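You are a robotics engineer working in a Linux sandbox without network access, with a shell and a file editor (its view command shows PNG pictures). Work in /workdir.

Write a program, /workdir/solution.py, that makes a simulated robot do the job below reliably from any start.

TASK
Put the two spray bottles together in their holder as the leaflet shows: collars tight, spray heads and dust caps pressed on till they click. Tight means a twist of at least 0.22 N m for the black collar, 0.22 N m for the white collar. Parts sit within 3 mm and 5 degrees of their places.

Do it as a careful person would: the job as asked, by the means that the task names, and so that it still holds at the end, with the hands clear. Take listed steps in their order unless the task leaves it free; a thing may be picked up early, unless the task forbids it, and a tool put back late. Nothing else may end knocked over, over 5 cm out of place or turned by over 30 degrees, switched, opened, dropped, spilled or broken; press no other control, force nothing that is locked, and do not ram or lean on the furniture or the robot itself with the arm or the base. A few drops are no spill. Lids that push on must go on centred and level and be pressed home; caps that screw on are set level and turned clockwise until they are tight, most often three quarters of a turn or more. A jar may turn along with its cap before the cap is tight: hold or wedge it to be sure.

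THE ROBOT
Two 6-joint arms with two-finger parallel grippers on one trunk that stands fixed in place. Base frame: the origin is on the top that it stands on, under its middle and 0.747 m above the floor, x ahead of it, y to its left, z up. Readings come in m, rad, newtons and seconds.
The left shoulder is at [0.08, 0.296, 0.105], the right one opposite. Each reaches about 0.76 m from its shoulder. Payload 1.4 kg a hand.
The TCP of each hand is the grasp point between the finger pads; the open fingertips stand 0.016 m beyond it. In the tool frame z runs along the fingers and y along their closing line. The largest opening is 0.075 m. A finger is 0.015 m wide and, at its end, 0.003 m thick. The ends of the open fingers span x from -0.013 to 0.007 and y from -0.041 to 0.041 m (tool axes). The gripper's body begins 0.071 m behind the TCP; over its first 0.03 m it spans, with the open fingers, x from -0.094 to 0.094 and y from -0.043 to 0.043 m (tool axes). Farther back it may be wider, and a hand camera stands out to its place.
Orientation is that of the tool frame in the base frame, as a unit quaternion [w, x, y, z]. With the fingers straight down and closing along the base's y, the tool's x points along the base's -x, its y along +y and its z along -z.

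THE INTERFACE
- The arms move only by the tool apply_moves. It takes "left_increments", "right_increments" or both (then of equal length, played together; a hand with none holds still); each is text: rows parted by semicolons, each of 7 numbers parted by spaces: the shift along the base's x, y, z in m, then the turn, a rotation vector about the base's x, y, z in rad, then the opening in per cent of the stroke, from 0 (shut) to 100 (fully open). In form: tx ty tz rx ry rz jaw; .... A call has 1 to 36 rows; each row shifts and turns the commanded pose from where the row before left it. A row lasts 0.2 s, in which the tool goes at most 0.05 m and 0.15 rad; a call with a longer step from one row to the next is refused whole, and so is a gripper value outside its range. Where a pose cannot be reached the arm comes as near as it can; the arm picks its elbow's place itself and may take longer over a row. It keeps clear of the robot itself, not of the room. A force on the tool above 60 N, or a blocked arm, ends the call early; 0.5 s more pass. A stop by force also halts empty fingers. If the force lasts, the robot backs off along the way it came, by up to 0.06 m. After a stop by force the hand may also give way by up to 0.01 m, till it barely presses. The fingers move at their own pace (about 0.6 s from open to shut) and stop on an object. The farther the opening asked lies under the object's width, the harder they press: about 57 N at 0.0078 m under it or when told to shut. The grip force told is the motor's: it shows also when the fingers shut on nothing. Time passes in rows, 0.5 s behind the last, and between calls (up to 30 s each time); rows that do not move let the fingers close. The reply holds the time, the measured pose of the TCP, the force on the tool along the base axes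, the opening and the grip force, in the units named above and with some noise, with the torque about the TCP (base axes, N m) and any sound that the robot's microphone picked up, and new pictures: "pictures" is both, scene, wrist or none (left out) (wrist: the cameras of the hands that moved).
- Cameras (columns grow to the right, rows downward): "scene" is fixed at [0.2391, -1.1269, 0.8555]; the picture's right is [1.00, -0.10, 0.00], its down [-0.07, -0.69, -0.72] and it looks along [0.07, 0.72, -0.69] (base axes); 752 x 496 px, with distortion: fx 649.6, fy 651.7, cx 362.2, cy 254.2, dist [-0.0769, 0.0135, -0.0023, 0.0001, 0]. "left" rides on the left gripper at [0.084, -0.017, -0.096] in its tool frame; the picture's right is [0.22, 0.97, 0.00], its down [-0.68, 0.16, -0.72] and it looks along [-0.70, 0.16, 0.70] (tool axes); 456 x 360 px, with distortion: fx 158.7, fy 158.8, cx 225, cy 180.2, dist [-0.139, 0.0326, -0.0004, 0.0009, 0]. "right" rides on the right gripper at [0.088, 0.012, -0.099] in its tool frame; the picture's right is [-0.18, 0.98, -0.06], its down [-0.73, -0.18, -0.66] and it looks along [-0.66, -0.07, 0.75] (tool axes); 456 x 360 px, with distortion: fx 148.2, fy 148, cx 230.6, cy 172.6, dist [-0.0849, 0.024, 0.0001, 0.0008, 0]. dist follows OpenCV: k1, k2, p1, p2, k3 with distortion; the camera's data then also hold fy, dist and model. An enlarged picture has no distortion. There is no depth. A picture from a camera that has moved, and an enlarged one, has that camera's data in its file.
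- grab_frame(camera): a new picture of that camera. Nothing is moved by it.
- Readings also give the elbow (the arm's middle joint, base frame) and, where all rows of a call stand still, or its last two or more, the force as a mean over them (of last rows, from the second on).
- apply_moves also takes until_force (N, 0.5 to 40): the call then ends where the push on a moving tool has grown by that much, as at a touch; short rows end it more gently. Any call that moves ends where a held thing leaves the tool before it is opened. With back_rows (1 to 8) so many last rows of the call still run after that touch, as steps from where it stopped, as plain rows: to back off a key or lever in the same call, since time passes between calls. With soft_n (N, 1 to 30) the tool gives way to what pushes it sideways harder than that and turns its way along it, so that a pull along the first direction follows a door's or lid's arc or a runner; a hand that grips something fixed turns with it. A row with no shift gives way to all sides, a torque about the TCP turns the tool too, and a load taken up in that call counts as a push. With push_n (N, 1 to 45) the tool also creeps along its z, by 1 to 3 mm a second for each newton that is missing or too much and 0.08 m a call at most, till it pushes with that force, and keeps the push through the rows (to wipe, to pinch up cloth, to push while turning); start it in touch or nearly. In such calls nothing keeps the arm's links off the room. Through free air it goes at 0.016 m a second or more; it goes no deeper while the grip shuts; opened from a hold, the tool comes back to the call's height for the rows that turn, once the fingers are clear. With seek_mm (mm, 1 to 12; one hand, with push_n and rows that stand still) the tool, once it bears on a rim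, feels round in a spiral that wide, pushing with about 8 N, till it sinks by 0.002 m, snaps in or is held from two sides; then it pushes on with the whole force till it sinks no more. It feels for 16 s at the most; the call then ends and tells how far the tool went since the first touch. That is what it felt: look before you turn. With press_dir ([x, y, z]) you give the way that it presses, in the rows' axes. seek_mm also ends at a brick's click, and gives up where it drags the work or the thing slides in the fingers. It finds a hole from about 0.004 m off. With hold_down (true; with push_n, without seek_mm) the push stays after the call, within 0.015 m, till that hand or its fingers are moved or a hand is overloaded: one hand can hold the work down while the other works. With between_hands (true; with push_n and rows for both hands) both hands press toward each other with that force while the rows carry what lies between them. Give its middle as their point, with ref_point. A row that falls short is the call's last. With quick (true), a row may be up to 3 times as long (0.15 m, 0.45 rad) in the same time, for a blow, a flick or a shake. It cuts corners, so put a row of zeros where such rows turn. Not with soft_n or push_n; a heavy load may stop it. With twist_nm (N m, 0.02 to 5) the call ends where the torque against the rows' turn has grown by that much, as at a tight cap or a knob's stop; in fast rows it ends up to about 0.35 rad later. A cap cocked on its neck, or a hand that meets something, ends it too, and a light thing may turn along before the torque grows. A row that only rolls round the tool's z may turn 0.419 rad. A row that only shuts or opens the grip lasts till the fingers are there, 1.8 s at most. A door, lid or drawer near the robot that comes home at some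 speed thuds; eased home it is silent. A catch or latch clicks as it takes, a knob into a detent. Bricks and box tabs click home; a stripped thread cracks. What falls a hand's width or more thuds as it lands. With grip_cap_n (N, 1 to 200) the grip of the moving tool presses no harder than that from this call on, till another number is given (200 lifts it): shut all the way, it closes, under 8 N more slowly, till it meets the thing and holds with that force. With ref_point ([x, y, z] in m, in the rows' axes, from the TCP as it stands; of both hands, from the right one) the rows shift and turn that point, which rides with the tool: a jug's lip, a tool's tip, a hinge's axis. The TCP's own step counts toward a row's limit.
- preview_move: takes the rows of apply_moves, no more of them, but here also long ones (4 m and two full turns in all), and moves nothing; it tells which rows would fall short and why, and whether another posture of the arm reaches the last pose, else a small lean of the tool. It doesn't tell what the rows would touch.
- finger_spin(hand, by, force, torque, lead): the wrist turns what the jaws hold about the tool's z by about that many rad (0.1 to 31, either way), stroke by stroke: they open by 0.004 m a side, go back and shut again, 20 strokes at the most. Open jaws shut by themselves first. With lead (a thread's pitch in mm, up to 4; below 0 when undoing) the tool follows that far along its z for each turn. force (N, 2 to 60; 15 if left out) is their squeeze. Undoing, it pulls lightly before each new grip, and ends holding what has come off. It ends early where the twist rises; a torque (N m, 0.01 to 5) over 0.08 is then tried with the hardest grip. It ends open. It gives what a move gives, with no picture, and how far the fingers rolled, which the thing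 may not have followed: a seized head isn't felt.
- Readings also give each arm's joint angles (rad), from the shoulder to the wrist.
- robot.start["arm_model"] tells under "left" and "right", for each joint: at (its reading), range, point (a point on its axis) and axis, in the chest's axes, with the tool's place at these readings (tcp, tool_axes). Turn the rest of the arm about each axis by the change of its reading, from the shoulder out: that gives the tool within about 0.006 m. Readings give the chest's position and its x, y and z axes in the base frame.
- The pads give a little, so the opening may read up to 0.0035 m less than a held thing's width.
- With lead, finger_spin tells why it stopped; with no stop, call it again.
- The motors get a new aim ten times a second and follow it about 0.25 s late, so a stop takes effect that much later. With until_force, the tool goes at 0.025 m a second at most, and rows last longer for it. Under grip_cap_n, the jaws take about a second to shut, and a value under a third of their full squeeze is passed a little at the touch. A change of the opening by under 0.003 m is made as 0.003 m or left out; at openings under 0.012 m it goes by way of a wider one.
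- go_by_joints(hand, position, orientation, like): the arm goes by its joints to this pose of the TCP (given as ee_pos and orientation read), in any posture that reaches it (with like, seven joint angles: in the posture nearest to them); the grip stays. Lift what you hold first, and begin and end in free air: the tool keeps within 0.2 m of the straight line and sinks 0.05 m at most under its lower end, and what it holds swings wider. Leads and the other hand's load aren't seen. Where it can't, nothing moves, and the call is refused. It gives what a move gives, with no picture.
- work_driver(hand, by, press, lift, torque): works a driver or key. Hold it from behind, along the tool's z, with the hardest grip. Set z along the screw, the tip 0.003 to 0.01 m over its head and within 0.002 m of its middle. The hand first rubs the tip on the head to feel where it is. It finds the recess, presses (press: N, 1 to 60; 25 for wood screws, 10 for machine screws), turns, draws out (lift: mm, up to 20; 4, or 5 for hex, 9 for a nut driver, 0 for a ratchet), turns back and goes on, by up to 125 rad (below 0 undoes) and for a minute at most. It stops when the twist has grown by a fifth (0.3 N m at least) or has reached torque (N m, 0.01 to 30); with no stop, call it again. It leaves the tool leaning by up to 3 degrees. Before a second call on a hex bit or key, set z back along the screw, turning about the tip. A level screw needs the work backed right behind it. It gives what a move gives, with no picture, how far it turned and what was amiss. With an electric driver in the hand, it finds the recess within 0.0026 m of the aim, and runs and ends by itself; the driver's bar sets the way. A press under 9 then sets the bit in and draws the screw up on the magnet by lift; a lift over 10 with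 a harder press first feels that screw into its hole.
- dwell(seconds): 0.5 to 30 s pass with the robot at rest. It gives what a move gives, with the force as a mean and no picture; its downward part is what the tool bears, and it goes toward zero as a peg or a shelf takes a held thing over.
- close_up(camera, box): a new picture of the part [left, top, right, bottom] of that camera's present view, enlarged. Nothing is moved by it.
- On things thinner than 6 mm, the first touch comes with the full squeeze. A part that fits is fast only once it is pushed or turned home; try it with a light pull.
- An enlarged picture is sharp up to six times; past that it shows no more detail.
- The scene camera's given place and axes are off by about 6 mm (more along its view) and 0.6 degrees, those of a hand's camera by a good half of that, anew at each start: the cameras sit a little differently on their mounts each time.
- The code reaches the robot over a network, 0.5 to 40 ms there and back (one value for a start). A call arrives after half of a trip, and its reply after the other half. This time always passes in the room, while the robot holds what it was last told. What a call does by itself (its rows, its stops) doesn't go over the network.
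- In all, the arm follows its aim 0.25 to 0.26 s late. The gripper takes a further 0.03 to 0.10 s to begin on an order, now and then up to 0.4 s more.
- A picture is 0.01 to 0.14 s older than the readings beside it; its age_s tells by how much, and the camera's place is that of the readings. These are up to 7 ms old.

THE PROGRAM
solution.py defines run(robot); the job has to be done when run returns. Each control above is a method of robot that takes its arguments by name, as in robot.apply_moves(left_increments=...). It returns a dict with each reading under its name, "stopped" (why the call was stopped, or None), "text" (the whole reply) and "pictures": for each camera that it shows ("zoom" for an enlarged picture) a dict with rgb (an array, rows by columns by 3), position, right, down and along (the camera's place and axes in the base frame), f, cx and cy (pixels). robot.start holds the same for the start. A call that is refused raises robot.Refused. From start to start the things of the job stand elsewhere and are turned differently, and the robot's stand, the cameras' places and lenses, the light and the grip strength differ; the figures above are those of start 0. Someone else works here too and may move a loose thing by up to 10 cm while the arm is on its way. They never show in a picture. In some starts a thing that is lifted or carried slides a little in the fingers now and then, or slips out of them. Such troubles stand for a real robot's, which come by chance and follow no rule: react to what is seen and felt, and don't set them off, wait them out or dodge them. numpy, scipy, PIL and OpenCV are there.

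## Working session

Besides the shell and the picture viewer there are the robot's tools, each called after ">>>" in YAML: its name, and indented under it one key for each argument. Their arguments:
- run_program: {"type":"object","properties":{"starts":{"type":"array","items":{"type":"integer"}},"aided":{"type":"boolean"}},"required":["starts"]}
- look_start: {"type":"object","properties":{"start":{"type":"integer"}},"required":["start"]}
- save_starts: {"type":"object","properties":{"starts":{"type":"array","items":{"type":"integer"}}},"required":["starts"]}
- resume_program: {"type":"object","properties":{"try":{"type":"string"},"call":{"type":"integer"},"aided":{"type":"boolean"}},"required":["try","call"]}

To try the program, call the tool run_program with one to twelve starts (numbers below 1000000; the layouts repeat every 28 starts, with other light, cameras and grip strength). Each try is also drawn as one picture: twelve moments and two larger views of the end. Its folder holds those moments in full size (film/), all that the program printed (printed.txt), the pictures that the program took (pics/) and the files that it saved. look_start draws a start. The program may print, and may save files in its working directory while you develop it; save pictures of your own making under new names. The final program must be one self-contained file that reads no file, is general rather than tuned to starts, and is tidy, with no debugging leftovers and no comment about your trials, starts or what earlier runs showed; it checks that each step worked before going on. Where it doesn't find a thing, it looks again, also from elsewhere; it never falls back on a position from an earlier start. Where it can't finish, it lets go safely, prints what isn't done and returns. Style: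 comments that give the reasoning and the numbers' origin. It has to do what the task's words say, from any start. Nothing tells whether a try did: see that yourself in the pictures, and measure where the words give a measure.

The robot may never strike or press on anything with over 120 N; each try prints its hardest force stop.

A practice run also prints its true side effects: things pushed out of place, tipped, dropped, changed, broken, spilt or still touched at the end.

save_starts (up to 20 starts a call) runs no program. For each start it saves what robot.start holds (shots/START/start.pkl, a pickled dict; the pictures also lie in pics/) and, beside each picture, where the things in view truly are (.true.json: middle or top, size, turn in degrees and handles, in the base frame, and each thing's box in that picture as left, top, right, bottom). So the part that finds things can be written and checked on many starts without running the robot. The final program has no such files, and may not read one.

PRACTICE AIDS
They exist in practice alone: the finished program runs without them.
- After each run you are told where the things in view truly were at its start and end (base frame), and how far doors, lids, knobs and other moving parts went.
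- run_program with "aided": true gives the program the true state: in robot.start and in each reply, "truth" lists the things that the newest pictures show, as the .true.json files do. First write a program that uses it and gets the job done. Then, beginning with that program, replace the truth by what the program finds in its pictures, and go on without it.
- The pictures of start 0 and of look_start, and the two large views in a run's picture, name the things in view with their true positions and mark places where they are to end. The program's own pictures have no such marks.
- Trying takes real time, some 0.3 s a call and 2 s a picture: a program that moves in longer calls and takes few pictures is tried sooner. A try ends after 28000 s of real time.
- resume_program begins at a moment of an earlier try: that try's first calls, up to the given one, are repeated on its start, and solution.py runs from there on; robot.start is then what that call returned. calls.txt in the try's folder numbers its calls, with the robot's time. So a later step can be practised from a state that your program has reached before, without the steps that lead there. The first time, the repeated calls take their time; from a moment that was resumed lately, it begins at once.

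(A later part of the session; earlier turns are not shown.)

```bash
cd /workdir && cat src/50_calibration.py src/60_hand.py src/70_planner.py src/80_job.py
```

```text
# ---------------------------------------------------------------------------------------------
# Calibration. The readings are some degrees off, far more than the parts' play allows, so the arm
# is measured against the holder, which is screwed down. "Table frame": the base frame, made level
# with the table top and with z = 0 on it.
# ---------------------------------------------------------------------------------------------

class Calibration:
    # name: (expected value, spread), after the errors that the robot's description names.
    PRIORS = {
        "offset": ([0] * 6, [0.015, 0.02, 0.03, 0.06, 0.04, 0.04]),              # joint zeros, rad
        "flex": ([0, 0.0007, 0.0015, 0.003, 0.003, 0], [1e-6, 7e-4, 1e-3, 4e-3, 4e-3, 1e-6]),    # rad per N m
        "play": ([0.002, 0.002], [0.001, 0.001]),                                # turret, wrist; rad
        "stand": ([0.005, 0, 0], [0.007, 0.01, 0.01]),                           # height and lean
        "mount": ([0] * 6, [0.005] * 3 + [0.006] * 3),                           # hand camera
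        "scene": ([0] * 6, [0.008] * 3 + [0.01] * 3),                            # scene camera
        "holder": ([0] * 3, [0.05, 0.05, 0.2]),                                  # x, y, turn
        "scale": ([1], [0.04]),
    }

    def __init__(self, links, told_mount, told_scene):
        self.links, self.told_mount, self.told_scene = links, told_mount, told_scene
        self.mean, self.spread = (np.concatenate(c) for c in zip(*self.PRIORS.values()))
        self.first_holder = np.eye(4)
        self.hand_views, self.scene_views, self.finger_views = [], [], []
        self.adopt(np.zeros(len(self.mean)))

    def adopt(self, x):
        self.x = x
        cuts = np.cumsum([len(mean) for mean, _ in self.PRIORS.values()])
        self.value = value = dict(zip(self.PRIORS, np.split(self.mean + self.spread * x, cuts)))
        self.stand = pose(rot([*value["stand"][1:], 0]), self.links.foot + UP * value["stand"][0]) @ upright(-self.links.foot)
        self.mount = nudged(self.told_mount, value["mount"])
        self.scene = nudged(self.told_scene, value["scene"])
        self.holder = nudged(self.first_holder, np.insert(value["holder"], 2, [0, 0, 0]))
        self.scale = value["scale"][0]

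    def error(self, q, lag):
        """True joint angles less the read ones. lag (-1 to 1): where the turret sits in its play."""
        torque = self.links.gravity(q)
        error = self.value["offset"] + self.value["flex"] * torque
        error[..., 0] += self.value["play"][0] * lag
        error[..., 3:5] += self.value["play"][1] * np.tanh(torque[..., 3:5] / 0.05)
        return error

    def tool(self, q, lag=0.0):
        """The true tool pose in the table frame for read joint angles."""
        return self.stand @ self.links.tool(q + self.error(q, lag))

    def joints(self, T):
        """The true joint angles for tool poses in the table frame."""
        return self.links.joints(inverse(self.stand) @ T)

    def reading(self, true_joints):
        """What the joints read when they truly stand at these angles."""
        return true_joints - self.error(true_joints - self.error(true_joints, 0.0), 0.0)

    @staticmethod
    def weight(fit, shift, turn):
        """Whitening matrix of a six-parameter fit, with a floor for what the model leaves out."""
        spread = np.linalg.inv(fit.information + np.eye(6)) + np.diag([shift ** 2] * 3 + [turn ** 2] * 3)
        return np.linalg.cholesky(np.linalg.inv(spread)).T

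    def misfits(self):
        """Whitened errors, a row for each view. The holder was fitted at scale 1."""
        def holder_in(camera):
            T = inverse(camera) @ self.holder
            return pose(T[..., :3, :3], T[..., :3, 3] / self.scale)

        rows = [weight @ between(seen, holder_in(self.scene)) for seen, weight in self.scene_views]
        rows += [weight @ between(seen, inverse(self.mount)) for seen, weight in self.finger_views]
        if self.hand_views:
            q, lag, seen, weight = (np.array(c) for c in zip(*self.hand_views))
            rows += list((weight @ between(seen, holder_in(self.tool(q, lag) @ self.mount))[..., None])[..., 0])
        return np.array(rows)

    def solve(self):
        def residuals(x):
            self.adopt(x)
            return np.concatenate([self.misfits().ravel(), x])

        self.adopt(least_squares(residuals, self.x, loss="soft_l1", f_scale=2.0, max_nfev=40).x)


# ---------------------------------------------------------------------------------------------
# The working hand: moves given in the table frame, and its camera.
# ---------------------------------------------------------------------------------------------

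STROKE = 0.075
ROW_SECONDS = 0.2
MOST_ROWS = 36


class Trouble(Exception):
    """A step did not go as it should."""


def close_up(robot, camera, whole, points):
    """An enlarged picture round points in the camera's frame, or None if they are out of view."""
    pixels = whole.project(points[points[:, 2] > 0.01])
    if not whole.holds(pixels).any():
        return None
    low, high = np.maximum(pixels.min(0), 0), np.minimum(pixels.max(0), whole.size - 1)
    half = whole.size / 2 * min(max(((high - low) / whole.size).max(), 1 / 6), 0.98)    # sharp up to six times
    middle = np.clip((low + high) / 2, half, whole.size - half)
    box = [int(round(v)) for v in (*(middle - half), *(middle + half))]
    return Picture(robot.close_up(camera=camera, box=box)["pictures"]["zoom"])


class Hand:
    def __init__(self, robot, side):
        self.robot, self.side = robot, side
        model = robot.start["arm_model"][side]
        self.links = Links(model)
        self.q, self.lag = self.links.from_readings(model["at"]), 0.0
        self.aim = self.links.tool(self.q)    # the commanded pose, in the readings' terms
        self.whole = Picture(robot.start["pictures"][side])
        self.calibration = Calibration(self.links, inverse(self.aim) @ self.whole.told,
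                                       Picture(robot.start["pictures"]["scene"]).told)
        self.note(robot.start)
        self.asked_opening = min(self.opening, STROKE)

    def note(self, reply):
        w, x, y, z = reply[self.side + "_orientation"]
        self.read = pose(Rotation.from_quat([x, y, z, w]).as_matrix(), reply[self.side + "_ee_pos"])
        coarse, fine = self.links.from_readings(reply[self.side + "_joint angles"]), self.links.joints(self.read)
        self.turn_to(fine if np.abs(fine - coarse).max() < 0.03 else coarse)
        self.opening = reply[self.side + "_width"]
        self.force = np.array(reply.get(self.side + "_mean force", reply[self.side + "_wrist_force"]))
        return reply

    def turn_to(self, q):
        play = max(self.calibration.value["play"][0], 1e-4)
        self.lag, self.q = float(np.clip(self.lag - (q[0] - self.q[0]) / play, -1, 1)), q

    @property
    def tool(self):
        return self.calibration.tool(self.q, self.lag)

    @property
    def joints(self):
        return self.q + self.calibration.error(self.q, self.lag)

    def rows(self, steps):
        jaw = 100 * self.asked_opening / STROKE
        return {self.side + "_increments": "; ".join(" ".join(f"{v:.6f}" for v in (*step, jaw)) for step in steps)}

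    def play(self, steps, **options):
        """Run rows of steps, in as many calls as it takes; ends at the first call that is stopped."""
        for first in range(0, len(steps), MOST_ROWS):
            part = steps[first:first + MOST_ROWS]
            reply = self.note(self.robot.apply_moves(**self.rows(part), **options))
            for step in part:
                self.aim = nudged(self.aim, step)
            if reply["stopped"] or "push_n" in options or "soft_n" in options:
                self.aim = self.read
            if reply["stopped"]:
                break
        return reply

    def steps_through(self, true_joints):
        aims = np.concatenate([[self.aim], self.links.tool(self.calibration.reading(true_joints))])
        steps = []
        for step in between(aims[:-1], aims[1:]):
            pieces = math.ceil(max(norm(step[:3]) / 0.048, norm(step[3:]) / 0.145, 1e-6))
            steps += [step / pieces] * pieces
        return steps

    def follow(self, true_joints):
        reply = self.play(self.steps_through(true_joints) + [np.zeros(6)])
        if reply["stopped"]:
            raise Trouble(f"the arm was stopped on its way ({reply['stopped']})")

    def step_to(self, T):
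        """The step from the present aim to the one that brings the tool to T."""
        q = self.calibration.joints(T)
        if not self.links.slack(self.calibration.reading(q)) > -0.01:
            raise Trouble("a pose is out of reach")
        return between(self.aim, self.links.tool(self.calibration.reading(q)))

    def glide(self, step, speed=0.08, **options):
        count = math.ceil(max(norm(step[:3]) / (speed * ROW_SECONDS), norm(step[3:]) / 0.1, 1))
        return self.play([step / count] * count + [np.zeros(6)], **options)

    def line(self, T, speed=0.08, **options):
        return self.glide(self.step_to(T), speed, **options)

    def grip(self, opening, **options):
        self.asked_opening = float(np.clip(opening, 0, STROKE))
        return self.play([np.zeros(6)] * 2, **options)

    def look(self, points):
        """A close-up of points in the table frame; its eye is the camera's pose in that frame."""
        calibration = self.calibration
        picture = close_up(self.robot, self.side, self.whole, carry(inverse(self.tool @ calibration.mount), points))
        if picture is not None:
            # The camera's axes are told to a digit more than the tool's quaternion.
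            fine = self.links.joints(pose((picture.told @ inverse(calibration.told_mount))[:3, :3], self.read[:3, 3]))
            if np.abs(fine - self.q).max() < 0.02:
                self.q = fine
            picture.eye = self.tool @ calibration.mount
            body = hull(box_corners((-0.1, 0.012), (-0.075, 0.075), (-0.2, -0.045)))
            picture.masks = [moved_hull(h, inverse(calibration.mount), 0.5 * MM) for h in Fingers(self.opening).hulls + [body]]
        return picture


# ---------------------------------------------------------------------------------------------
# Keeping clear. The arm is a set of spheres (x, y, z, radius in mm), sized from pictures of it.
# ---------------------------------------------------------------------------------------------

FINGER_BALLS = np.array([(6, 1, 14.5, 1.5), (-5, 1, 14.5, 1.5), (5, 2, 3, 2.5), (-13, 2, 3, 2.5), (4, 4, -12, 4),
                         (-10, 4, -12, 4), (-25, 4, -12, 4), (1, 8, -29, 7), (-17, 8, -29, 7), (-35, 8, -29, 7),
                         (-2, 12, -45, 10), (-25, 12, -45, 10), (-48, 12, -45, 10), (-3, 20, -62, 14),
                         (-32, 20, -62, 14), (-62, 18, -62, 14), (-90, 18, -64, 13)]) * MM
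BODY_BALLS = np.array([(x, y, -85, 17) for x in (-5, -45, -85) for y in (-33, 0, 33)] + [(-85, 0, -108, 18)]
                      + [(-44, 0, z, 33) for z in (-115, -150, -185)]) * MM
WRIST_BALLS = np.array([(55, 0, -74, 42), (40, 0, -35, 38), (0, 0, 0, 48)]) * MM
FOREARM_BALLS = np.array([(0, 0, 0, 55), (50, 0, 50, 48), (100, 0, 60, 38), (150, 0, 60, 38), (200, 0, 60, 38)]) * MM
ELBOW_BACK = -0.7    # rad; the shoulder leans back no farther than the robot parks it, as the room behind is unseen


class Planner:
    def __init__(self, hand, other_arm, things):
        self.hand, self.other_arm, self.things = hand, other_arm, things
        self.random = np.random.default_rng(0)

    def tool_balls(self, opening, load=None):
        fingers = FINGER_BALLS + [0, opening / 2, 0, 0]
        mount = self.hand.calibration.mount
        camera = mount[:3, 3] - 0.013 * mount[:3, 2]
        stalk = [(*(camera + share * (np.array([-0.02, 0, -0.125]) - camera)), 0.01) for share in (0.3, 0.6)]
        return np.vstack([fingers, fingers * [1, -1, 1, 1], BODY_BALLS, [(*camera, 0.02)], stalk])

    def gaps(self, points, ignore=()):
        """Distance of points in the table frame from everything that stands still."""
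        flat = points.reshape(-1, 3)
        gap = flat[:, 2].copy()
        # The mast at the origin with its foot, and the other arm.
        gap = np.minimum(gap, norm(flat[:, :2]) - np.where(flat[:, 2] < 0.13, 0.048, 0.028))
        for a, b, radius in self.other_arm:
            gap = np.minimum(gap, rod_distance(flat, a, b) - radius)
        for foot in self.hand.links.foot * np.array([[1, 1, 1], [1, -1, 1]]):
            near = np.flatnonzero(norm(flat - foot) < gap + 0.11)
            gap[near] = np.min([gap[near], box_distance(flat[near] - foot, 0.074, 0.2, 0, 0.025),
                                rod_distance(flat[near], foot, foot + UP * 0.07) - 0.038], 0)
        for thing in self.things:
            if thing.pose is not None and thing not in ignore:
                size = norm(thing.shape.corners - thing.shape.middle).max()
                near = np.flatnonzero(norm(flat - thing.middle) < gap + size)
                gap[near] = np.minimum(gap[near], thing.shape.distance(carry(inverse(thing.pose), flat[near])))
        return gap.reshape(points.shape[:-1])

    def ball_gaps(self, q, opening, load=None, ignore=()):
        """For true joint angles: the gap of each sphere; the fingers' come first, then those of a load."""
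        F = [self.hand.calibration.stand @ frame for frame in self.hand.links.frames(q)]
        own = self.tool_balls(opening)
        if load is not None:
            own = np.insert(own, 2 * len(FINGER_BALLS), load, 0)
        groups = [(F[5], own), (F[3], WRIST_BALLS), (F[2], FOREARM_BALLS)]
        points = np.concatenate([carry(frame, balls[:, :3]) for frame, balls in groups], -2)
        gap = self.gaps(points, ignore) - np.concatenate([balls[:, 3] for _, balls in groups])
        # The hand against its own shoulder, upper arm and the near half of the forearm. These places
        # are known far better than the room's, so the gaps count threefold.
        hand = points[..., :len(own), :]
        for frame, a, b, radius in [(F[1], [0, -0.015, 0], [0, 0.015, 0], 0.046), (F[1], [0, 0, 0.04], [0, 0, UPPER_ARM], 0.04),
                                    (F[2], [0.05, 0, 0.06], [0.18, 0, 0.06], 0.035)]:
            reach = rod_distance(hand, carry(frame, [a]), carry(frame, [b])) - radius
            gap[..., :len(own)] = np.minimum(gap[..., :len(own)], 3 * (reach - own[:, 3]))
        return gap

    def slack(self, q):
        """The room that the joints have left at true angles q (rad)."""
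        slack = self.hand.links.slack(self.hand.calibration.reading(q))
        return np.minimum(slack, np.nan_to_num(q[..., 1] - ELBOW_BACK))

    def route(self, start, goal, opening, load=None, margin=0.025):
        """Waypoints (true joint angles) between which the joints may move evenly."""
        def gaps(q):
            return self.ball_gaps(q, opening, load)

        ends = np.array([start, goal])
        end_gaps = gaps(ends)

        def clear(q):
            # Next to either end a sphere may be as close as it is there; the demand grows on the way.
            away = np.abs(q[:, None] - ends).max(-1)
            needed = np.minimum((end_gaps - MM + 0.04 * away[..., None]).min(1), margin)
            return (gaps(q) > needed).all(-1)

        def free(a, b):
            way = np.linspace(a, b, 3 + int(np.abs(b - a).max() / 0.025))
            return clear(way[2::5]).all() and clear(way).all()

        if free(start, goal):
            return [start, goal]
        from_start, to_goal = [], []
        for spread in (0.15, 0.3, 0.45, 0.6, 0.8):
            stops = (start + self.random.uniform(0, 1, (150, 1)) * (goal - start)
                     + spread * (self.random.normal(size=(150, 6)) * [0.7, 0.7, 0.7, 0.7, 0.4, 0.7] - [0, 0.7, 0.2, 0, 0, 0]))
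            stops = stops[self.slack(stops) > 0.03]
            stops = stops[clear(stops)] if len(stops) else stops
            for stop in sorted(stops, key=lambda q: norm(q - start) + norm(q - goal))[:20]:
                first, second = free(start, stop), free(stop, goal)
                if first and second:
                    return [start, stop, goal]
                from_start += [stop] * bool(first)
                to_goal += [stop] * bool(second)
            pairs = sorted(((a, b) for a in from_start for b in to_goal), key=lambda p: norm(np.diff([start, *p, goal], axis=0)).sum())
            for a, b in pairs[:int(60 * spread)]:
                if free(a, b):
                    return [start, a, b, goal]
        raise Trouble("no clear way for the arm")

    def timed(self, waypoints, speed):
        """Joint angles row by row: speed (m/s) at the tool at most, eased at both ends."""
        fine = np.vstack([np.linspace(a, b, 40) for a, b in zip(waypoints, waypoints[1:])])
        tools = self.hand.links.tool(fine)
        steps = between(tools[:-1], tools[1:])
        rows = np.max([norm(steps[:, :3]) / (speed * ROW_SECONDS), norm(steps[:, 3:]) / 0.14,
                       np.abs(np.diff(fine, axis=0)).max(1) / 0.16], 0)
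        clock = np.concatenate([[0], np.cumsum(rows + 1e-9)])
        pace = np.array([0.3, 0.7] + [1.0] * max(math.ceil(clock[-1] - 2), 0) + [0.7, 0.3])
        return np.column_stack([np.interp(np.cumsum(pace) / pace.sum() * clock[-1], clock, joint) for joint in fine.T])

    def travel(self, goal, load=None, speed=0.2, margin=0.025):
        hand = self.hand
        opening = max(hand.opening, hand.asked_opening)
        hand.follow(self.timed(self.route(hand.joints, goal, opening, load, margin), speed))


# ---------------------------------------------------------------------------------------------
# The job.
# ---------------------------------------------------------------------------------------------

class Job:
    def __init__(self, robot, side):
        self.robot = robot
        self.hand = Hand(robot, side)
        self.calibration = self.hand.calibration
        self.shapes = make_shapes(1.0)
        self.things = []
        model = robot.start["arm_model"]["left" if side == "right" else "right"]
        links = Links(model)
        F = links.frames(links.from_readings(model["at"]))
        other = [(F[1][:3, 3], F[2][:3, 3], 0.05), (carry(F[2], [0, 0, 0.04]), F[3][:3, 3], 0.055),
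                 (F[3][:3, 3], carry(F[5], [-0.044, 0, -0.08]), 0.085), (carry(F[5], [-0.02, 0, -0.05]), F[5][:3, 3], 0.06),
                 (carry(F[5], [0, 0, -0.11]), carry(F[5], [0.095, 0, -0.105]), 0.04)]
        self.planner = Planner(self.hand, other, self.things)

    def add(self, name, kind, place):
        thing = Thing(name, kind, self.shapes.get(kind), place)
        self.things.append(thing)
        return thing

    def blockers(self, picture, *but):
        to_camera = inverse(picture.eye)
        return picture.masks + [moved_hull(h, to_camera @ t.pose, -0.5 * MM) for t in self.things
                                if t.pose is not None and t not in but for h in t.shape.hulls]

    def viewpoints(self, target, near, far, count=1500, margin=0.035):
        """True joint angles from which the hand camera sees the target beyond the fingertips."""
        random, calibration = self.planner.random, self.calibration
        rise = random.uniform(35 * DEG, 85 * DEG, count)
        towards = -(heading(random.uniform(0, 2 * math.pi, count)) * np.cos(rise)[:, None] + UP * np.sin(rise)[:, None])
        eyes = target - towards * random.uniform(near, far, (count, 1))
        rays = unit(np.column_stack([random.uniform(-0.4, 0.4, count), random.uniform(-0.55, -0.25, count), np.ones(count)]))

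        def frame(z, hint):
            x = unit(np.cross(hint, z))
            return np.stack([x, np.cross(z, x), z], -1)

        R = frame(towards, random.normal(size=(count, 3))) @ np.swapaxes(frame(rays, [0, 1, 0]), 1, 2)
        q = calibration.joints(pose(R, eyes) @ inverse(calibration.mount))
        good = (self.planner.slack(q) > 0.1) & (np.abs(q[:, 4] - math.pi / 2) < 0.9)
        q, eyes = q[good], eyes[good]
        good = self.planner.ball_gaps(q, self.hand.opening).min(-1) > margin
        return q[good], eyes[good]

    def fit_holder(self, picture, reach):
        holder, shape = self.holder, self.unit_holder
        expected = inverse(picture.eye) @ holder.pose
        blockers = self.blockers(picture, holder)
        variants = [upright(expected[2, :3] * expected[2, 3] * d * reach, a * reach) for a in (-1.7, 0, 1.7) for d in (-2.5, -1.2, 0, 1.2, 2.5)]
        fits = [Fit([(picture, shape, blockers)], lambda x, T=T: [nudged(T, x)], [0.02] * 3 + [0.1] * 3, reaches=(14, 10, 6, 4, 2.5))
                for T in likely_places(picture, shape, expected, blockers, reach, 3, variants)]
        return max(fits, key=lambda f: f.score, default=None)

    def sight_holder(self, reach):
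        hand = self.hand
        picture = hand.look(carry(self.holder.pose, self.holder.shape.corners * [1.15, 1.25, 1]))
        fit = picture and self.fit_holder(picture, reach)
        trace("holder", fit)
        if fit and fit.score > 0.55 and fit.share > 0.4:
            self.calibration.hand_views.append((hand.q, hand.lag, fit.poses[0], Calibration.weight(fit, 0.2 * MM, 0.001)))
            self.calibration.solve()
            self.holder.pose = self.calibration.holder

    def sight_fingers(self):
        hand, views = self.hand, []
        for opening in (0.02, 0.045, STROKE):
            hand.grip(opening)
            span = opening / 2 + 0.012
            views.append((hand.look(carry(hand.tool, box_corners((-0.012, 0.015), (-span, span), (-0.02, 0.02)))), Fingers(hand.opening), []))
        fits = [Fit(views, lambda x, T=T: [nudged(T, x)] * 3, [0.006] * 3 + [0.01] * 3, reaches=(14, 10, 6, 4, 2.5))
                for T in likely_places(*views[0][:2], inverse(self.calibration.mount), [], 0.012, 2)]
        fit = max(fits, key=lambda f: f.score)
        trace("fingers", fit, between(inverse(self.calibration.mount), fit.poses[0]) * 1e3)
        if fit.score > 0.5:
            self.calibration.finger_views.append((fit.poses[0], Calibration.weight(fit, 0.1 * MM, 0.004)))
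            self.calibration.solve()

    def calibrate(self):
        self.unit_holder = self.shapes["holder"]
        used = [self.hand.joints]
        for number in range(10):
            q, _ = self.viewpoints(self.holder.middle, 0.17 if number > 3 else 0.25, 0.36, margin=0.035 if number > 3 else 0.06)
            novelty = norm((q[:, None] - used) * [1.5, 1.5, 1.5, 1, 1, 0.5]).min(1) * (number > 0)
            used.append(q[np.argmax(novelty - 0.3 * norm(q - used[-1]))])
            self.planner.travel(used[-1])
            self.sight_holder(0.04 if number < 3 else 0.015)
            if number in (2, 7):
                self.sight_fingers()
        self.shapes = make_shapes(self.calibration.scale)
        for thing in self.things:
            thing.shape = self.shapes.get(thing.kind, thing.shape)
```

```bash
cd /workdir && cat exp/phys.py; for f in tools/build.py tools/dev.py tools/lib.py tools/viz.py tools/x.sh tools/p.sh tools/mont.py; do echo "### $f"; cat $f; done; ls exp runs; du -sh runs shots
```

```text
FLOOR={'bottle':.042,'pump':.003,'collar':.002,'head':.002,'cap':.012}
def grasp(kind,psi,phi):
    psi,phi=np.broadcast_arrays(psi,phi)
    R=about(2,psi)@about(1,-phi)@FINGERS_DOWN
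    if kind=='cap':
        pad=np.array([0,0,.009]); return pose(R,UP*.021-R@pad)
    pad=np.stack([.0005+.004*np.sin(phi),0*phi,.014+0*phi],-1)
    p=-(R@pad[...,None])[...,0]
    low=np.minimum((R@[.007,0,.016])[...,2],(R@[-.006,0,.016])[...,2])
    p[...,2]=FLOOR[kind]-low
    return pose(R,p)
LIFT={'bottle':.04,'pump':.092,'collar':.045,'head':.025,'cap':.045}
OPEN={'bottle':.065,'pump':.03,'collar':.045,'head':.032,'cap':.042}
def plan(job,part,seat,target):
    k=part.kind;pl=job.planner
    psi,phi=np.meshgrid(np.arange(0,360,10)*DEG,np.arange(-90,91,5)*DEG)
    def rate(W,ign,psi,lift):
        T=W@grasp(k,psi,phi);cost=np.zeros(psi.shape)
        for h in(0,lift):
            q=job.calibration.joints(shifted(T,UP*h));sl=pl.slack(q);ok=(sl>.04)&np.isfinite(cost)
            g=np.full(psi.shape,-1.);bg=pl.ball_gaps(q[ok],OPEN[k],ignore=ign);n=len(FINGER_BALLS)
            bg[:,[0,1,2,3,n,n+1,n+2,n+3]]+=.015;g[ok]=bg.min(-1)
            cost+=np.where(ok&(g>.005),np.maximum(0,.2-sl)*3+np.maximum(0,.02-g)*30+.1*np.abs(q[...,5])+.3*(q[...,4]-math.pi/2)**2,np.inf)
        return cost
    pp=psi
    if k=='cap':
        y=part.pose[:3,:3].T@np.cross(UP,part.pose[:3,2]);pp=math.atan2(y[1],y[0])+math.pi/2+math.pi*(psi>=math.pi)
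    a=rate(part.pose,[part],pp,LIFT[k]);b=rate(seat,[part]+target,psi,LIFT[k])
    tot=a.min(1)+b.min(1)+np.abs(phi[:,0]);i=tot.argmin()
    trace('plan',part.name,phi[np.isfinite(tot),0]/DEG,'->',phi[i,0]/DEG,tot[i])
    return pp[i,a[i].argmin()],psi[i,b[i].argmin()],phi[i,0]
def settle(job,T,tol=.0005,n=4):
    h=job.hand
    for i in range(n):
        d=between(h.tool,T)
        if norm(d[:3])<tol: break
        h.play([d*[.8,.8,.8,.5,.5,.5],np.zeros(6)])
    trace('settle',i,between(h.tool,T)*1e3)
def region(t,W=None,grow=.008):
    c=t.shape.corners; return carry(t.pose if W is None else W,np.vstack([c+grow*unit(c-t.shape.middle)]))
def refit(job,t,reach=.012,zs=.002):
    pts=region(t,grow=reach)
    if t.kind=='pump': pts=pts[pts[:,2]>t.pose[2,3]-.01]
    pic=job.hand.look(pts);C=inverse(pic.eye);bl=job.blockers(pic,t);best=None
    for T in likely_places(pic,t.shape,C@t.pose,bl,reach):
        W=pic.eye@T
        sp=[.02,.02,zs,.003,.003,.2 if t.kind=='cap' else 1e-4]
        m=carry(W,t.shape.middle);ray=m-pic.eye[:3,3];x0=between(t.pose,W);x0[:3]-=ray*x0[2]/ray[2]*(abs(unit(ray)[2])>.3)
        f=Fit([(pic,t.shape,bl)],lambda x:[C@nudged(t.pose,x)],sp,x0,reaches=(10,7,4,2.5))
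        if best is None or f.score>best.score: best=f
    t.pose=nudged(t.pose,best.x);_D.pics.append((t.name,'see',pic,best.poses[0],bl));trace('see '+t.name,best,best.x*1e3,t.pose[:3,3]*1e3)
def inhand(job,t,sp=(.002,.002,.002,.03,.1,.03)):
    h=job.hand;pic=h.look(region(t,h.tool@t.grip));C=inverse(job.calibration.mount)
    P=pose(np.eye(3),[0,0,.01]);Q=inverse(P)@t.grip
    bl=job.blockers(pic,t)
    f=max([Fit([(pic,t.shape,bl)],lambda x:[C@nudged(P,x)@Q],sp,[0,0,0,0,a,0],reaches=(14,10,7,4,2.5)) for a in (-.08,0,.08)],key=lambda f:f.score)
    _D.pics.append((t.name,'hand',pic,f.poses[0],bl))
    t.grip=nudged(P,f.x)@Q;W=h.tool@t.grip
    trace('inhand '+t.name,f,f.x*1e3,'axis',W[:3,2]/DEG,'mid',carry(inverse(job.calibration.stand)@W,t.shape.middle)*1e3,tru(t.name),'w',h.opening*1e3)
def pick(job,t,seat,target,force):
    h=job.hand;k=t.kind;p1,p2,phi=plan(job,t,seat,target);G=grasp(k,p1,phi)
    h.asked_opening=OPEN[k]
    def back(d):
        T=t.pose@G; return shifted(T,unit(UP-T[:3,2])*d)
    job.planner.travel(job.calibration.joints(back(.06 if k=='bottle' else .035)))
    refit(job,t,.015,.004)
    h.line(back(.014));refit(job,t,.006)
    h.line(t.pose@G,.04);settle(job,t.pose@G,.0008)
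    t.grip=inverse(h.tool)@t.pose
    r=h.grip(0,grip_cap_n=force);trace('gripped',h.opening*1e3,r[h.side+'_gripper_force'],h.force)
    t.pose=None;inhand(job,t)
    h.line(shifted(h.tool,UP*LIFT[k]),.06);inhand(job,t)
    t.seat=seat@upright([0,0,0],p2-p1)
def hover(job,t,d):
    h=job.hand;b=t.shape.balls();b[:,:3]=carry(t.grip,b[:,:3])
    T=shifted(t.seat,UP*d)@inverse(t.grip)
    job.planner.travel(job.calibration.joints(T),b,.15);inhand(job,t)
    over(job,t,d)
def over(job,t,d,tol=.0004):
    T=shifted(t.seat,UP*d)@inverse(t.grip);job.hand.line(T,.04);settle(job,T,tol,6)
def where(job,t,label=''):
    h=job.hand;W=h.tool@t.grip;trace('at '+label,(W[:3,3]-t.seat[:3,3])*1e3,'axis',W[:2,2]/DEG,'F',h.force,'w',h.opening*1e3,'aim',between(h.read,h.aim)*1e3)
def down(job,t,d,n,**o):
    for i in range(n):
        r=job.hand.glide(np.r_[0,0,-d,0,0,0],.02,**o);where(job,t)
        if r['stopped'] or job.hand.force[2]>3: break
def shot(job,label,c=None,s=.03):
    c=job.hand.tool[:3,3] if c is None else c
    p=close_up(job.robot,'scene',job.scene,carry(inverse(job.calibration.scene),c+box_corners(*[(-s,s)]*3)))
    _D.pics.append((label,'scene',p,inverse(job.calibration.scene)@job.hand.tool,[]));_D.n+=1;cv2.imwrite('f%03ds_%s.jpg'%(_D.n,label),(255*(p.rgb/255.)**.7).astype(np.uint8)[:,62:-62,::-1][::1,::1])
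def release(job,t,up=.04):
    h=job.hand;t.pose=h.tool@t.grip;h.glide(between(h.aim,h.read));h.grip(h.opening+.012);h.line(shifted(h.tool,UP*up))
def setup(robot):
    T=_D.truth
    side='left' if T['amber glass bottle']['centre'][1]>0 else 'right'
    job=Job(robot,side);zt=T['amber glass bottle']['foot_top_z'][0]
    job.scene=Picture(robot.start['pictures']['scene'])
    H={0.29:(.367,-.357,-37),0.302:(.26,-.302,-48)}[T['amber glass bottle']['centre'][0]]
    job.holder=job.add('holder','holder',upright([H[0],H[1],0],H[2]*DEG));job.calibration.first_holder=job.holder.pose
    job.P={}
    for n,t in T.items():
        k=n.split()[-1];c=np.array(t['centre'])-UP*zt;S=job.shapes.get(k)
        W=upright([c[0],c[1],t['foot_top_z'][1]-zt-.023 if k=='pump' else 0],t['yaw']*DEG if k in('rack','leaflet') else 0)
        if k=='cap': W=pose(about(2,t['yaw']*DEG)@about(1,math.pi/2),c)@upright(-S.middle)
        job.P[n]=job.add(n,k,W)
        if k=='leaflet': job.P[n].shape=Blocks(1,[(t['size'][0]*1e3,t['size'][1]*1e3,0,t['size'][2]*1e3,0)],[],10)
    job.calibrate()
    trace('cal',{k:(v*1e3).round(1).tolist() for k,v in job.calibration.value.items()},norm(job.calibration.misfits()))
    return job
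_D.pics=[]
def status(job,label=''):
    h=job.hand;r=_D.last;trace(label,'tcp',h.tool[:3,3]*1e3,'z',h.tool[:2,2]/DEG,'q6 %.2f'%h.q[5],'F',h.force,'T',r.get(h.side+'_torque'),'w',h.opening*1e3,'aim',between(h.read,h.aim)*1e3)
def vertical(job,p,q6=0.):
    psi=np.arange(0,360,2)*DEG;T=pose(about(2,psi)@FINGERS_DOWN,p);q=job.calibration.joints(T)
    return T[np.nanargmin(np.abs(q[:,5]-q6))]
def truths(job,*names):
    job.hand.look(job.hand.tool[:3,3]+box_corners((-.05,.05),(-.05,.05),(-.12,.02)));trace('   ',*[tru(n) for n in names])
KP=np.array([80,80,80,10,10,10.])
def loaded(job,T,F,M=(0,0,0),at=None):
    L=job.hand.links;q=job.calibration.joints(T)
    J=between(L.tool(q)[None],L.tool(q+1e-5*np.eye(6)))/1e-5
    M=np.array(M,float)+(0 if at is None else np.cross(at-T[:3,3],F))
    return q+J@np.r_[F,M]/KP
def fol(job,qs,z=2,**o):
    h=job.hand;return h.play(h.steps_through(np.array(qs))+[np.zeros(6)]*z,**o)
def yaws(job,a,b):
    job.hand.look(job.hand.tool[:3,3]+box_corners((-.05,.05),(-.05,.05),(-.12,.02)));A,B=_D.truth[a],_D.truth[b]
    return 'rel %d bottle %d tilt %d z %s'%((A['yaw']-B['yaw'])%360,B['yaw'],B['tilt'],A['foot_top_z'])
def brief(job,label=''):
    h=job.hand;r=_D.last;return '%s tcp %s z %s q6 %.2f F %s T %.2f'%(label,(h.tool[:3,3]*1e3).round(1),(h.tool[:2,2]/DEG).round(1),h.q[5],h.force.round(1),r[h.side+'_torque'][2])
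### tools/build.py
import sys,glob,base64,zlib,re
# build.py [extra.py] [run label]
s=''.join(open(f).read() for f in sorted(glob.glob('/workdir/src/[0-9]*.py')))+open('/workdir/tools/dev.py').read()
if len(sys.argv)>3:
    run,label=sys.argv[2:4]
    call=int(re.search(r'CHECKPOINT %s (\d+)'%label,open(f'/workdir/runs/{run}/printed.txt').read()).group(1))
    s+='_CK=%r\n_CALL=%d\n'%(base64.b64encode(zlib.compress(open(f'/workdir/runs/{run}/ck_{label}.pkl','rb').read())),call);print('call',call)
else: s+='_CK=None\n'
s+=open(sys.argv[1]).read()
open('/workdir/solution.py','w').write(s);compile(s,'solution.py','exec')
### tools/dev.py
# ---- development harness (not in the final program)
import pickle, time, os
np.set_printoptions(precision=2,suppress=True,linewidth=220)
class _D: n=0; calls=0; truth={}; t0=time.time(); last=None; clock=0; save=True; log=[]
def _slim(self):
    d=dict(self.__dict__); d['fields']={}; d.pop('smooth',None); return d
def _fat(self,d):
    self.__dict__.update(d); self.smooth=cv2.GaussianBlur(self.rgb.astype(np.float32),(0,0),0.8)
Picture.__getstate__=_slim; Picture.__setstate__=_fat
def _fmt(a):
    return '%.3f'%a if isinstance(a,(float,np.floating)) else str(a)
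def trace(label,*args):
    out=[]
    for a in args:
        if isinstance(a,Fit):
            _D.n+=1; out.append('[f%d s%.2f sh%.2f su%.1f]'%(_D.n,a.score,a.share,a.surprise))
            if not _D.save: continue
            ims={};n=0
            for o,T in zip(a.outlines,a.poses):
                im=ims.setdefault(id(o.picture),(255*(o.picture.rgb/255.)**.7).astype(np.uint8))
                sup=getattr(a,'support',np.zeros(99999))[n:n+len(o.points)]; n+=len(o.points)
                for (u,v),s in zip(o.pixels(T),sup): cv2.circle(im,(int(u*16),int(v*16)),10,(0,255,0) if s>.25 else (255,0,0),-1,cv2.LINE_AA,4)
            for k,im in enumerate(list(ims.values())[::-1][:2]): cv2.imwrite('f%03d%s_%s.jpg'%(_D.n,'ab'[k],label.replace(' ','_')),im[...,::-1],[1,92])
        else: out.append(_fmt(a))
    print('#%d'%_D.calls,label,*out)
class Spy:
    def __init__(self,robot):
        self._r=robot; self.start=robot.start; self.Refused=robot.Refused; self._t(robot.start)
    def _t(self,r):
        for t in r.get('truth') or []: _D.truth[t['name']]=t
    def __getattr__(self,n):
        if n.startswith('_'): raise AttributeError(n)
        def f(**k):
            _D.calls+=1; r=getattr(self._r,n)(**k); self._t(r); _D.last=r if 'right_torque' in r else _D.last; _D.log.append((_D.calls,n,k,{a:b for a,b in r.items() if a not in('pictures','truth')}))
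            if n not in('close_up','grab_frame'):
                odd=[l for l in r['text'].split('\n') if not l.startswith(('clock','left_','right_','chest','left joints','right joints'))]
                if odd and n!='preview_move': print('#%d'%_D.calls,'   >>',n,' | '.join(odd)[:400])
            return r
        return f
    def __reduce__(self): return (int,())
def tru(name):
    t=_D.truth.get(name)
    return t and 'TRUE %s z%s yaw %d tilt %d'%(t['centre'],t['foot_top_z'],t['yaw'],t['tilt'])
class _P(pickle.Pickler):
    def persistent_id(self,o):
        if isinstance(o,type) and globals().get(o.__name__) is o and o.__module__==Picture.__module__: return o.__name__
class _U(pickle.Unpickler):
    def persistent_load(self,n): return globals()[n]
def dump(o,name):
    with open(name,'wb') as f: _P(f).dump(o)
def undump(f): return _U(open(f,'rb') if isinstance(f,str) else f).load()
def checkpoint(job,label):
    dump(job,'ck_%s.pkl'%label); print('CHECKPOINT',label,_D.calls,'real %.0f'%(time.time()-_D.t0))
def restore(robot):
    import base64,io,zlib
    job=undump(io.BytesIO(zlib.decompress(base64.b64decode(_CK)))); job.robot=job.hand.robot=robot; _D.calls=_CALL
    return job
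### tools/lib.py
import glob,sys,pickle,time,json
sys.path.insert(0,'/workdir/tools')
for _f in sorted(glob.glob('/workdir/src/[0-9]*.py')): exec(compile(open(_f).read(),_f,'exec'))
exec(open('/workdir/tools/dev.py').read()); _D.save=False
from viz import mont,lift,overlay
np.set_printoptions(precision=3,suppress=True,linewidth=200)
### tools/viz.py
import numpy as np, cv2
def mont(ims,cols,out='/tmp/m.png',size=None,labels=None):
    if size: ims=[cv2.resize(i,(size,int(i.shape[0]*size/i.shape[1])),interpolation=cv2.INTER_AREA) for i in ims]
    h=max(i.shape[0] for i in ims);w=max(i.shape[1] for i in ims)
    M=np.zeros((h*((len(ims)+cols-1)//cols),w*cols,3),np.uint8)
    for k,i in enumerate(ims):
        if i.ndim==2: i=np.dstack([i]*3)
        y,x=h*(k//cols),w*(k%cols); M[y:y+i.shape[0],x:x+i.shape[1]]=i
        cv2.putText(M,str(labels[k] if labels else k),(x+2,y+12),0,.42,(255,255,0),1)
    cv2.imwrite(out,M[...,::-1])
def lift(i,g=.6): return (255*(i/255.)**g).astype(np.uint8)
def overlay(fit,k=0,up=1,g=.8):
    o=fit.outlines[k]; im=lift(o.picture.rgb,g).copy()
    if up!=1: im=cv2.resize(im,None,fx=up,fy=up,interpolation=cv2.INTER_CUBIC)
    n=0
    for oo,T in zip(fit.outlines,fit.poses):
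        sup=getattr(fit,'support',np.zeros(9999))[n:n+len(oo.points)]; n+=len(oo.points)
        if oo.picture is not o.picture: continue
        for (u,v),s in zip(oo.pixels(T),sup):
            cv2.circle(im,(int(((u+.5)*up-.5)*16),int(((v+.5)*up-.5)*16)),12,(0,255,0) if s>.25 else (255,0,0),-1,cv2.LINE_AA,4)
    return im
### tools/x.sh
#!/bin/bash
# x.sh body.py [run label] : phys helpers + body -> solution.py
cat /workdir/exp/phys.py $1 > /tmp/e.py; python /workdir/tools/build.py /tmp/e.py $2 $3
### tools/p.sh
#!/bin/bash
# p.sh [run] : compact printed.txt of (latest) run
d=${1:-$(ls /workdir/runs | tail -1)}; grep -v -e settle -e "^.$" /workdir/runs/$d/printed.txt | sed 's/  */ /g;s/\[ /[/g' | cut -c1-${W:-330}
### tools/mont.py
import sys
from PIL import Image
# mont.py out cols scale files...
out,cols,sc=sys.argv[1],int(sys.argv[2]),float(sys.argv[3]); fs=sys.argv[4:]
ims=[Image.open(f).convert('RGB') for f in fs]
ims=[i.resize((int(i.width*sc),int(i.height*sc)),Image.LANCZOS) for i in ims]
w=max(i.width for i in ims);h=max(i.height for i in ims)
im=Image.new('RGB',(w*cols,h*((len(ims)+cols-1)//cols)))
from PIL import ImageDraw
d=ImageDraw.Draw(im)
for k,i in enumerate(ims):
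    im.paste(i,(w*(k%cols),h*(k//cols))); d.text((w*(k%cols)+2,h*(k//cols)+2),fs[k].split('/')[-1][:-4],fill=(255,255,0))
im.save(out)
exp:
e1.py
e10.py
e2.py
e3.py
e4.py
e5.py
e6.py
e7.py
e8.py
e9.py
errmodel.py
exp1.py
fingerfit.py
holderfit.py
partfit.py
phys.py
shapeopt.py

runs:
003_start4
004_start8
005_start8
006_start1
006_start4
006_start8
007_start8
008_start8
009_start8
010_start8
011_start8
012_start8
013_start8
014_start8
015_start8
016_start8
017_start8
018_start8
644M	runs
109M	shots
```

```bash
cd /workdir && for f in exp/e1.py exp/e5.py exp/e9.py exp/e10.py; do echo "### $f"; cat $f; done; ls shots/8 shots/8/pics; python - <<'E'
import json
for t in json.load(open('/workdir/shots/8/pics/000_scene.true.json')): print(t)
E
python tools/mont.py /tmp/m.png 4 0.5 shots/{0,1,2,3,4,5,6,7,8,9,10,11,12,13,14,15}/pics/000_scene.png
```

```text
### exp/e1.py
FLOOR={'bottle':.042,'pump':.003,'collar':.002,'head':.002,'cap':.012}
def grasp(kind,psi,phi):
    psi,phi=np.broadcast_arrays(psi,phi)
    R=about(2,psi)@about(1,-phi)@FINGERS_DOWN
    if kind=='cap':
        pad=np.array([0,0,.009]); return pose(R,UP*.021-R@pad)
    pad=np.stack([.0005+.004*np.sin(phi),0*phi,.014+0*phi],-1)
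    p=-(R@pad[...,None])[...,0]
    low=np.minimum((R@[.007,0,.016])[...,2],(R@[-.006,0,.016])[...,2])
    p[...,2]=FLOOR[kind]-low
    return pose(R,p)
LIFT={'bottle':.04,'pump':.092,'collar':.045,'head':.025,'cap':.045}
OPEN={'bottle':.065,'pump':.03,'collar':.045,'head':.032,'cap':.042}
def plan(job,part,seat,target):
    k=part.kind;pl=job.planner
    psi,phi=np.meshgrid(np.arange(0,360,10)*DEG,np.arange(-90,91,5)*DEG)
    def rate(W,ign,psi,lift):
        T=W@grasp(k,psi,phi);cost=np.zeros(psi.shape)
        for h in(0,lift):
            q=job.calibration.joints(shifted(T,UP*h));sl=pl.slack(q);ok=(sl>.04)&np.isfinite(cost)
            g=np.full(psi.shape,-1.);bg=pl.ball_gaps(q[ok],OPEN[k],ignore=ign);n=len(FINGER_BALLS)
            bg[:,[0,1,2,3,n,n+1,n+2,n+3]]+=.015;g[ok]=bg.min(-1)
            cost+=np.where(ok&(g>.005),np.maximum(0,.2-sl)*3+np.maximum(0,.02-g)*30+.1*np.abs(q[...,5])+.3*(q[...,4]-math.pi/2)**2,np.inf)
        return cost
    pp=psi
    if k=='cap':
        y=part.pose[:3,:3].T@np.cross(UP,part.pose[:3,2]);pp=math.atan2(y[1],y[0])+math.pi/2+math.pi*(psi>=math.pi)
    a=rate(part.pose,[part],pp,LIFT[k]);b=rate(seat,[part]+target,psi,LIFT[k])
    tot=a.min(1)+b.min(1)+np.abs(phi[:,0]);i=tot.argmin()
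    trace('plan',part.name,phi[np.isfinite(tot),0]/DEG,'->',phi[i,0]/DEG,tot[i])
    return pp[i,a[i].argmin()],psi[i,b[i].argmin()],phi[i,0]
def settle(job,T,tol=.0005,n=4):
    h=job.hand
    for i in range(n):
        d=between(h.tool,T)
        if norm(d[:3])<tol: break
        h.play([d*[.8,.8,.8,.5,.5,.5],np.zeros(6)])
    trace('settle',i,between(h.tool,T)*1e3)
def region(t,W=None,grow=.008):
    c=t.shape.corners; return carry(t.pose if W is None else W,np.vstack([c+grow*unit(c-t.shape.middle)]))
def refit(job,t,reach=.012,zs=.002):
    pts=region(t,grow=reach)
    if t.kind=='pump': pts=pts[pts[:,2]>t.pose[2,3]-.01]
    pic=job.hand.look(pts);C=inverse(pic.eye);bl=job.blockers(pic,t);best=None
    for T in likely_places(pic,t.shape,C@t.pose,bl,reach):
        W=pic.eye@T
        sp=[.02,.02,zs,.003,.003,.2 if t.kind=='cap' else 1e-4]
        m=carry(W,t.shape.middle);ray=m-pic.eye[:3,3];x0=between(t.pose,W);x0[:3]-=ray*x0[2]/ray[2]*(abs(unit(ray)[2])>.3)
        f=Fit([(pic,t.shape,bl)],lambda x:[C@nudged(t.pose,x)],sp,x0,reaches=(10,7,4,2.5))
        if best is None or f.score>best.score: best=f
    t.pose=nudged(t.pose,best.x);trace('see '+t.name,best,best.x*1e3,t.pose[:3,3]*1e3)
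def inhand(job,t,sp=(.002,.002,.002,.03,.1,.03)):
    h=job.hand;pic=h.look(region(t,h.tool@t.grip));C=inverse(job.calibration.mount)
    P=pose(np.eye(3),[0,0,.01]);Q=inverse(P)@t.grip
    f=Fit([(pic,t.shape,pic.masks)],lambda x:[C@nudged(P,x)@Q],sp,reaches=(14,10,7,4,2.5))
    t.grip=nudged(P,f.x)@Q;W=h.tool@t.grip
    trace('inhand '+t.name,f,f.x*1e3,'axis',W[:3,2]/DEG,'mid',carry(inverse(job.calibration.stand)@W,t.shape.middle)*1e3,tru(t.name),'w',h.opening*1e3)
def pick(job,t,seat,target,force):
    h=job.hand;k=t.kind;p1,p2,phi=plan(job,t,seat,target);G=grasp(k,p1,phi)
    h.asked_opening=OPEN[k]
    def back(d):
        T=t.pose@G; return shifted(T,unit(UP-T[:3,2])*d)
    job.planner.travel(job.calibration.joints(back(.06 if k=='bottle' else .035)))
    refit(job,t,.015,.004)
    h.line(back(.014));refit(job,t,.006)
    h.line(t.pose@G,.04);settle(job,t.pose@G,.0008)
    t.grip=inverse(h.tool)@t.pose
    r=h.grip(0,grip_cap_n=force);trace('gripped',h.opening*1e3,r[h.side+'_gripper_force'],h.force)
    t.pose=None;inhand(job,t)
    h.line(shifted(h.tool,UP*LIFT[k]),.06);inhand(job,t)
    t.seat=seat@upright([0,0,0],p2-p1)
def hover(job,t,d):
    h=job.hand;b=t.shape.balls();b[:,:3]=carry(t.grip,b[:,:3])
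    T=shifted(t.seat,UP*d)@inverse(t.grip)
    job.planner.travel(job.calibration.joints(T),b,.15);inhand(job,t)
    over(job,t,d)
def over(job,t,d,tol=.0004):
    T=shifted(t.seat,UP*d)@inverse(t.grip);job.hand.line(T,.04);settle(job,T,tol,6)
def where(job,t,label=''):
    h=job.hand;W=h.tool@t.grip;trace('at '+label,(W[:3,3]-t.seat[:3,3])*1e3,'axis',W[:2,2]/DEG,'F',h.force,'w',h.opening*1e3)
def down(job,t,d,n,**o):
    for i in range(n):
        r=job.hand.glide(np.r_[0,0,-d,0,0,0],.02,**o);where(job,t)
        if r['stopped'] or job.hand.force[2]>8: break
def shot(job,label,c=None,s=.03):
    c=job.hand.tool[:3,3] if c is None else c
    p=close_up(job.robot,'scene',job.scene,carry(inverse(job.calibration.scene),c+box_corners(*[(-s,s)]*3)))
    _D.n+=1;cv2.imwrite('f%03ds_%s.jpg'%(_D.n,label),(255*(p.rgb/255.)**.7).astype(np.uint8)[:,62:-62,::-1][::1,::1])
def release(job,t,up=.04):
    h=job.hand;t.pose=h.tool@t.grip;h.aim=h.read;h.grip(h.opening+.012);h.line(shifted(h.tool,UP*up))
def setup(robot):
    T=_D.truth
    side='left' if T['amber glass bottle']['centre'][1]>0 else 'right'
    job=Job(robot,side);zt=T['amber glass bottle']['foot_top_z'][0]
    job.scene=Picture(robot.start['pictures']['scene'])
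    H={0.29:(.367,-.357,-37),0.302:(.26,-.302,-48)}[T['amber glass bottle']['centre'][0]]
    job.holder=job.add('holder','holder',upright([H[0],H[1],0],H[2]*DEG));job.calibration.first_holder=job.holder.pose
    job.P={}
    for n,t in T.items():
        k=n.split()[-1];c=np.array(t['centre'])-UP*zt;S=job.shapes.get(k)
        W=upright([c[0],c[1],t['foot_top_z'][1]-zt-.023 if k=='pump' else 0],t['yaw']*DEG if k in('rack','leaflet') else 0)
        if k=='cap': W=pose(about(2,t['yaw']*DEG)@about(1,math.pi/2),c)@upright(-S.middle)
        job.P[n]=job.add(n,k,W)
        if k=='leaflet': job.P[n].shape=Blocks(1,[(t['size'][0]*1e3,t['size'][1]*1e3,0,t['size'][2]*1e3,0)],[],10)
    job.calibrate()
    trace('cal',{k:(v*1e3).round(1).tolist() for k,v in job.calibration.value.items()},norm(job.calibration.misfits()))
    return job
def run(robot):
    robot=Spy(robot);job=setup(robot);checkpoint(job,'cal');h=job.hand;s=job.calibration.scale
    for n,x in(('amber glass bottle',-1),('blue glass bottle',1)):
        t=job.P[n];seat=upright(carry(job.holder.pose,[x*.0327*s,0,.0075*s]))
        pick(job,t,seat,[],30);hover(job,t,.04);over(job,t,.021);shot(job,'over',seat[:3,3]+UP*.02,.035)
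        down(job,t,.004,8);release(job,t,.06);t.pose=seat;refit(job,t,.006,.004);trace(tru(n))
    checkpoint(job,'bottles')
    t=job.P['black spray pump'];b=job.P['amber glass bottle'];seat=upright(carry(b.pose,UP*b.shape.top))
    pick(job,t,seat,[b],30);shot(job,'pump',h.tool[:3,3]-UP*.04,.05);hover(job,t,.092);shot(job,'pump',h.tool[:3,3]-UP*.06,.05)
    checkpoint(job,'pumpover')
### exp/e5.py
def run(robot):
    robot=Spy(robot);job=restore(robot);h=job.hand;s=job.calibration.scale;P=job.P
    n,b='white collar','blue glass bottle';t=P[n]
    T=vertical(job,t.pose[:3,3]+UP*.017,-1.2)
    turn=lambda a:pose(about(2,-a)@T[:3,:3],T[:3,3])
    for N in (10,20,30,40):
        fol(job,[job.calibration.joints(turn(a)) for a in np.linspace(h.q[5]+1.2,0,18)]);settle(job,T)
        h.grip(0,grip_cap_n=200)
        fol(job,[loaded(job,T,-UP*f) for f in np.linspace(0,N,6)]);trace(brief(job,'N%d'%N),yaws(job,n,b))
        for k in range(6):
            r=fol(job,[loaded(job,turn(.4*k+a),-UP*N) for a in (.1,.2,.3,.4)]);trace(brief(job),yaws(job,n,b))
            if abs(r['right_torque'][2])>.35: break
        fol(job,[loaded(job,turn(.4*k+.4),-UP*f) for f in np.linspace(N,0,4)]);h.grip(.045)
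    checkpoint(job,'spun')
### exp/e9.py
def run(robot):
    robot=Spy(robot);job=restore(robot);h=job.hand;s=job.calibration.scale;P=job.P
    c,b,p=P['white collar'],P['blue glass bottle'],P['white spray pump'];c.pose[2,3]-=.007;refit(job,c,.004,.002);p.pose[:2,3]=c.pose[:2,3]
    try:
      for n,z,d in(('white spray head',.1215,.002),('clear dust cap',.107,.002)):
        t=P[n];seat=upright([*c.pose[:2,3],z])
        pick(job,t,seat,[b,p,c],20);shot(job,'held',None,.03);hover(job,t,.035);refit(job,c,.004,.002);t.seat[:2,3]=c.pose[:2,3];over(job,t,d);shot(job,'over',h.tool[:3,3]-UP*.01,.025);where(job,t,'over');checkpoint(job,t.kind+'over')
        down(job,t,.002,8);inhand(job,t);shot(job,'on',h.tool[:3,3]-UP*.01,.025);release(job,t,.03);refit(job,t,.004,.004);trace(tru(n))
        h.grip(0,grip_cap_n=10)
        top=carry(t.pose,UP*t.shape.top);T=vertical(job,top+UP*.015,1.2);trace('slack',job.planner.slack(job.calibration.joints(T)))
        R=rot(np.cross(UP,unit(top-h.links.foot))*-.15)@vertical(job,top+UP*.015,0)[:3,:3];T=pose(R,top-R[:,2]*.015)
        job.planner.travel(job.calibration.joints(shifted(T,UP*.012)));settle(job,shifted(T,UP*.003));checkpoint(job,t.kind+'on')
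        for f in (0,3,6,10,15,20,25,30,35,40):
            fol(job,[loaded(job,T,-UP*f,at=top)]);truths(job,n) if f in(3,40) else 0;trace(brief(job,'f%d'%f))
        shot(job,'pressed',h.tool[:3,3]-UP*.01,.025)
        fol(job,[loaded(job,T,-UP*f,at=top) for f in (30,20,10,0)]);h.line(shifted(T,UP*.012));h.grip(.05);refit(job,t,.006,.004);truths(job,n,p.name,c.name);checkpoint(job,t.kind+'done')
    finally: dump(_D.pics,'pics.pkl')
    print(' '*2000)
### exp/e10.py
def run(robot):
    robot=Spy(robot);job=restore(robot);h=job.hand;s=job.calibration.scale;P=job.P
    c,b,p=P['white collar'],P['blue glass bottle'],P['white spray pump'];t=P['white spray head'];n=t.name
    h.aim=h.read;h.grip(0,grip_cap_n=200)
    def T(dx,dy,dz): return shifted(t.seat,np.array([dx,dy,dz])*MM)@inverse(t.grip)
    for r in (0,1,2,3):
        for a in np.arange(8 if r else 1)*math.pi/4:
            fol(job,[loaded(job,T(r*math.cos(a),r*math.sin(a),0),-UP*3)],1);where(job,t,'r%d'%r);z=(h.tool@t.grip)[2,3]-t.seat[2,3]
            if z<-.0015: break
        if z<-.0015: break
    truths(job,n,p.name);inhand(job,t)
    W=h.tool;fol(job,[loaded(job,shifted(W,UP*z),0*UP) for z in (.002,.004,.006,.008)]);truths(job,n,p.name)
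    h.line(T(-1.5,1.5,2));settle(job,T(-1.5,1.5,2));where(job,t)
    r=h.play([np.zeros(6)]*3,push_n=10,seek_mm=4,press_dir=[0,0,-1]);where(job,t,'seek');truths(job,n,p.name);print(r['clock'])
    h.play([np.zeros(6)]*3);where(job,t,'rest');checkpoint(job,'seeked')
    W=h.tool;top=(W@t.grip)[:3,3]
    for f in (5,10,15,20,25,30,35,40):
        r=fol(job,[loaded(job,W,-UP*f,at=top)]);where(job,t,'f%d'%f)
        if 'heard' in r['text']: print({k:v for k,v in r.items() if not k.startswith(('left','right','text','chest'))});break
    truths(job,n,p.name);inhand(job,t)
    fol(job,[loaded(job,W,-UP*g,at=top) for g in np.linspace(f,0,4)]);release(job,t,.02);refit(job,t,.004,.004);truths(job,n,p.name);checkpoint(job,'headdone')
    print(' '*2000)
shots/8:
pics
start.pkl

shots/8/pics:
000_left.json
000_left.png
000_left.true.json
000_right.json
000_right.png
000_right.true.json
000_scene.json
000_scene.png
000_scene.true.json
time_s
things
```

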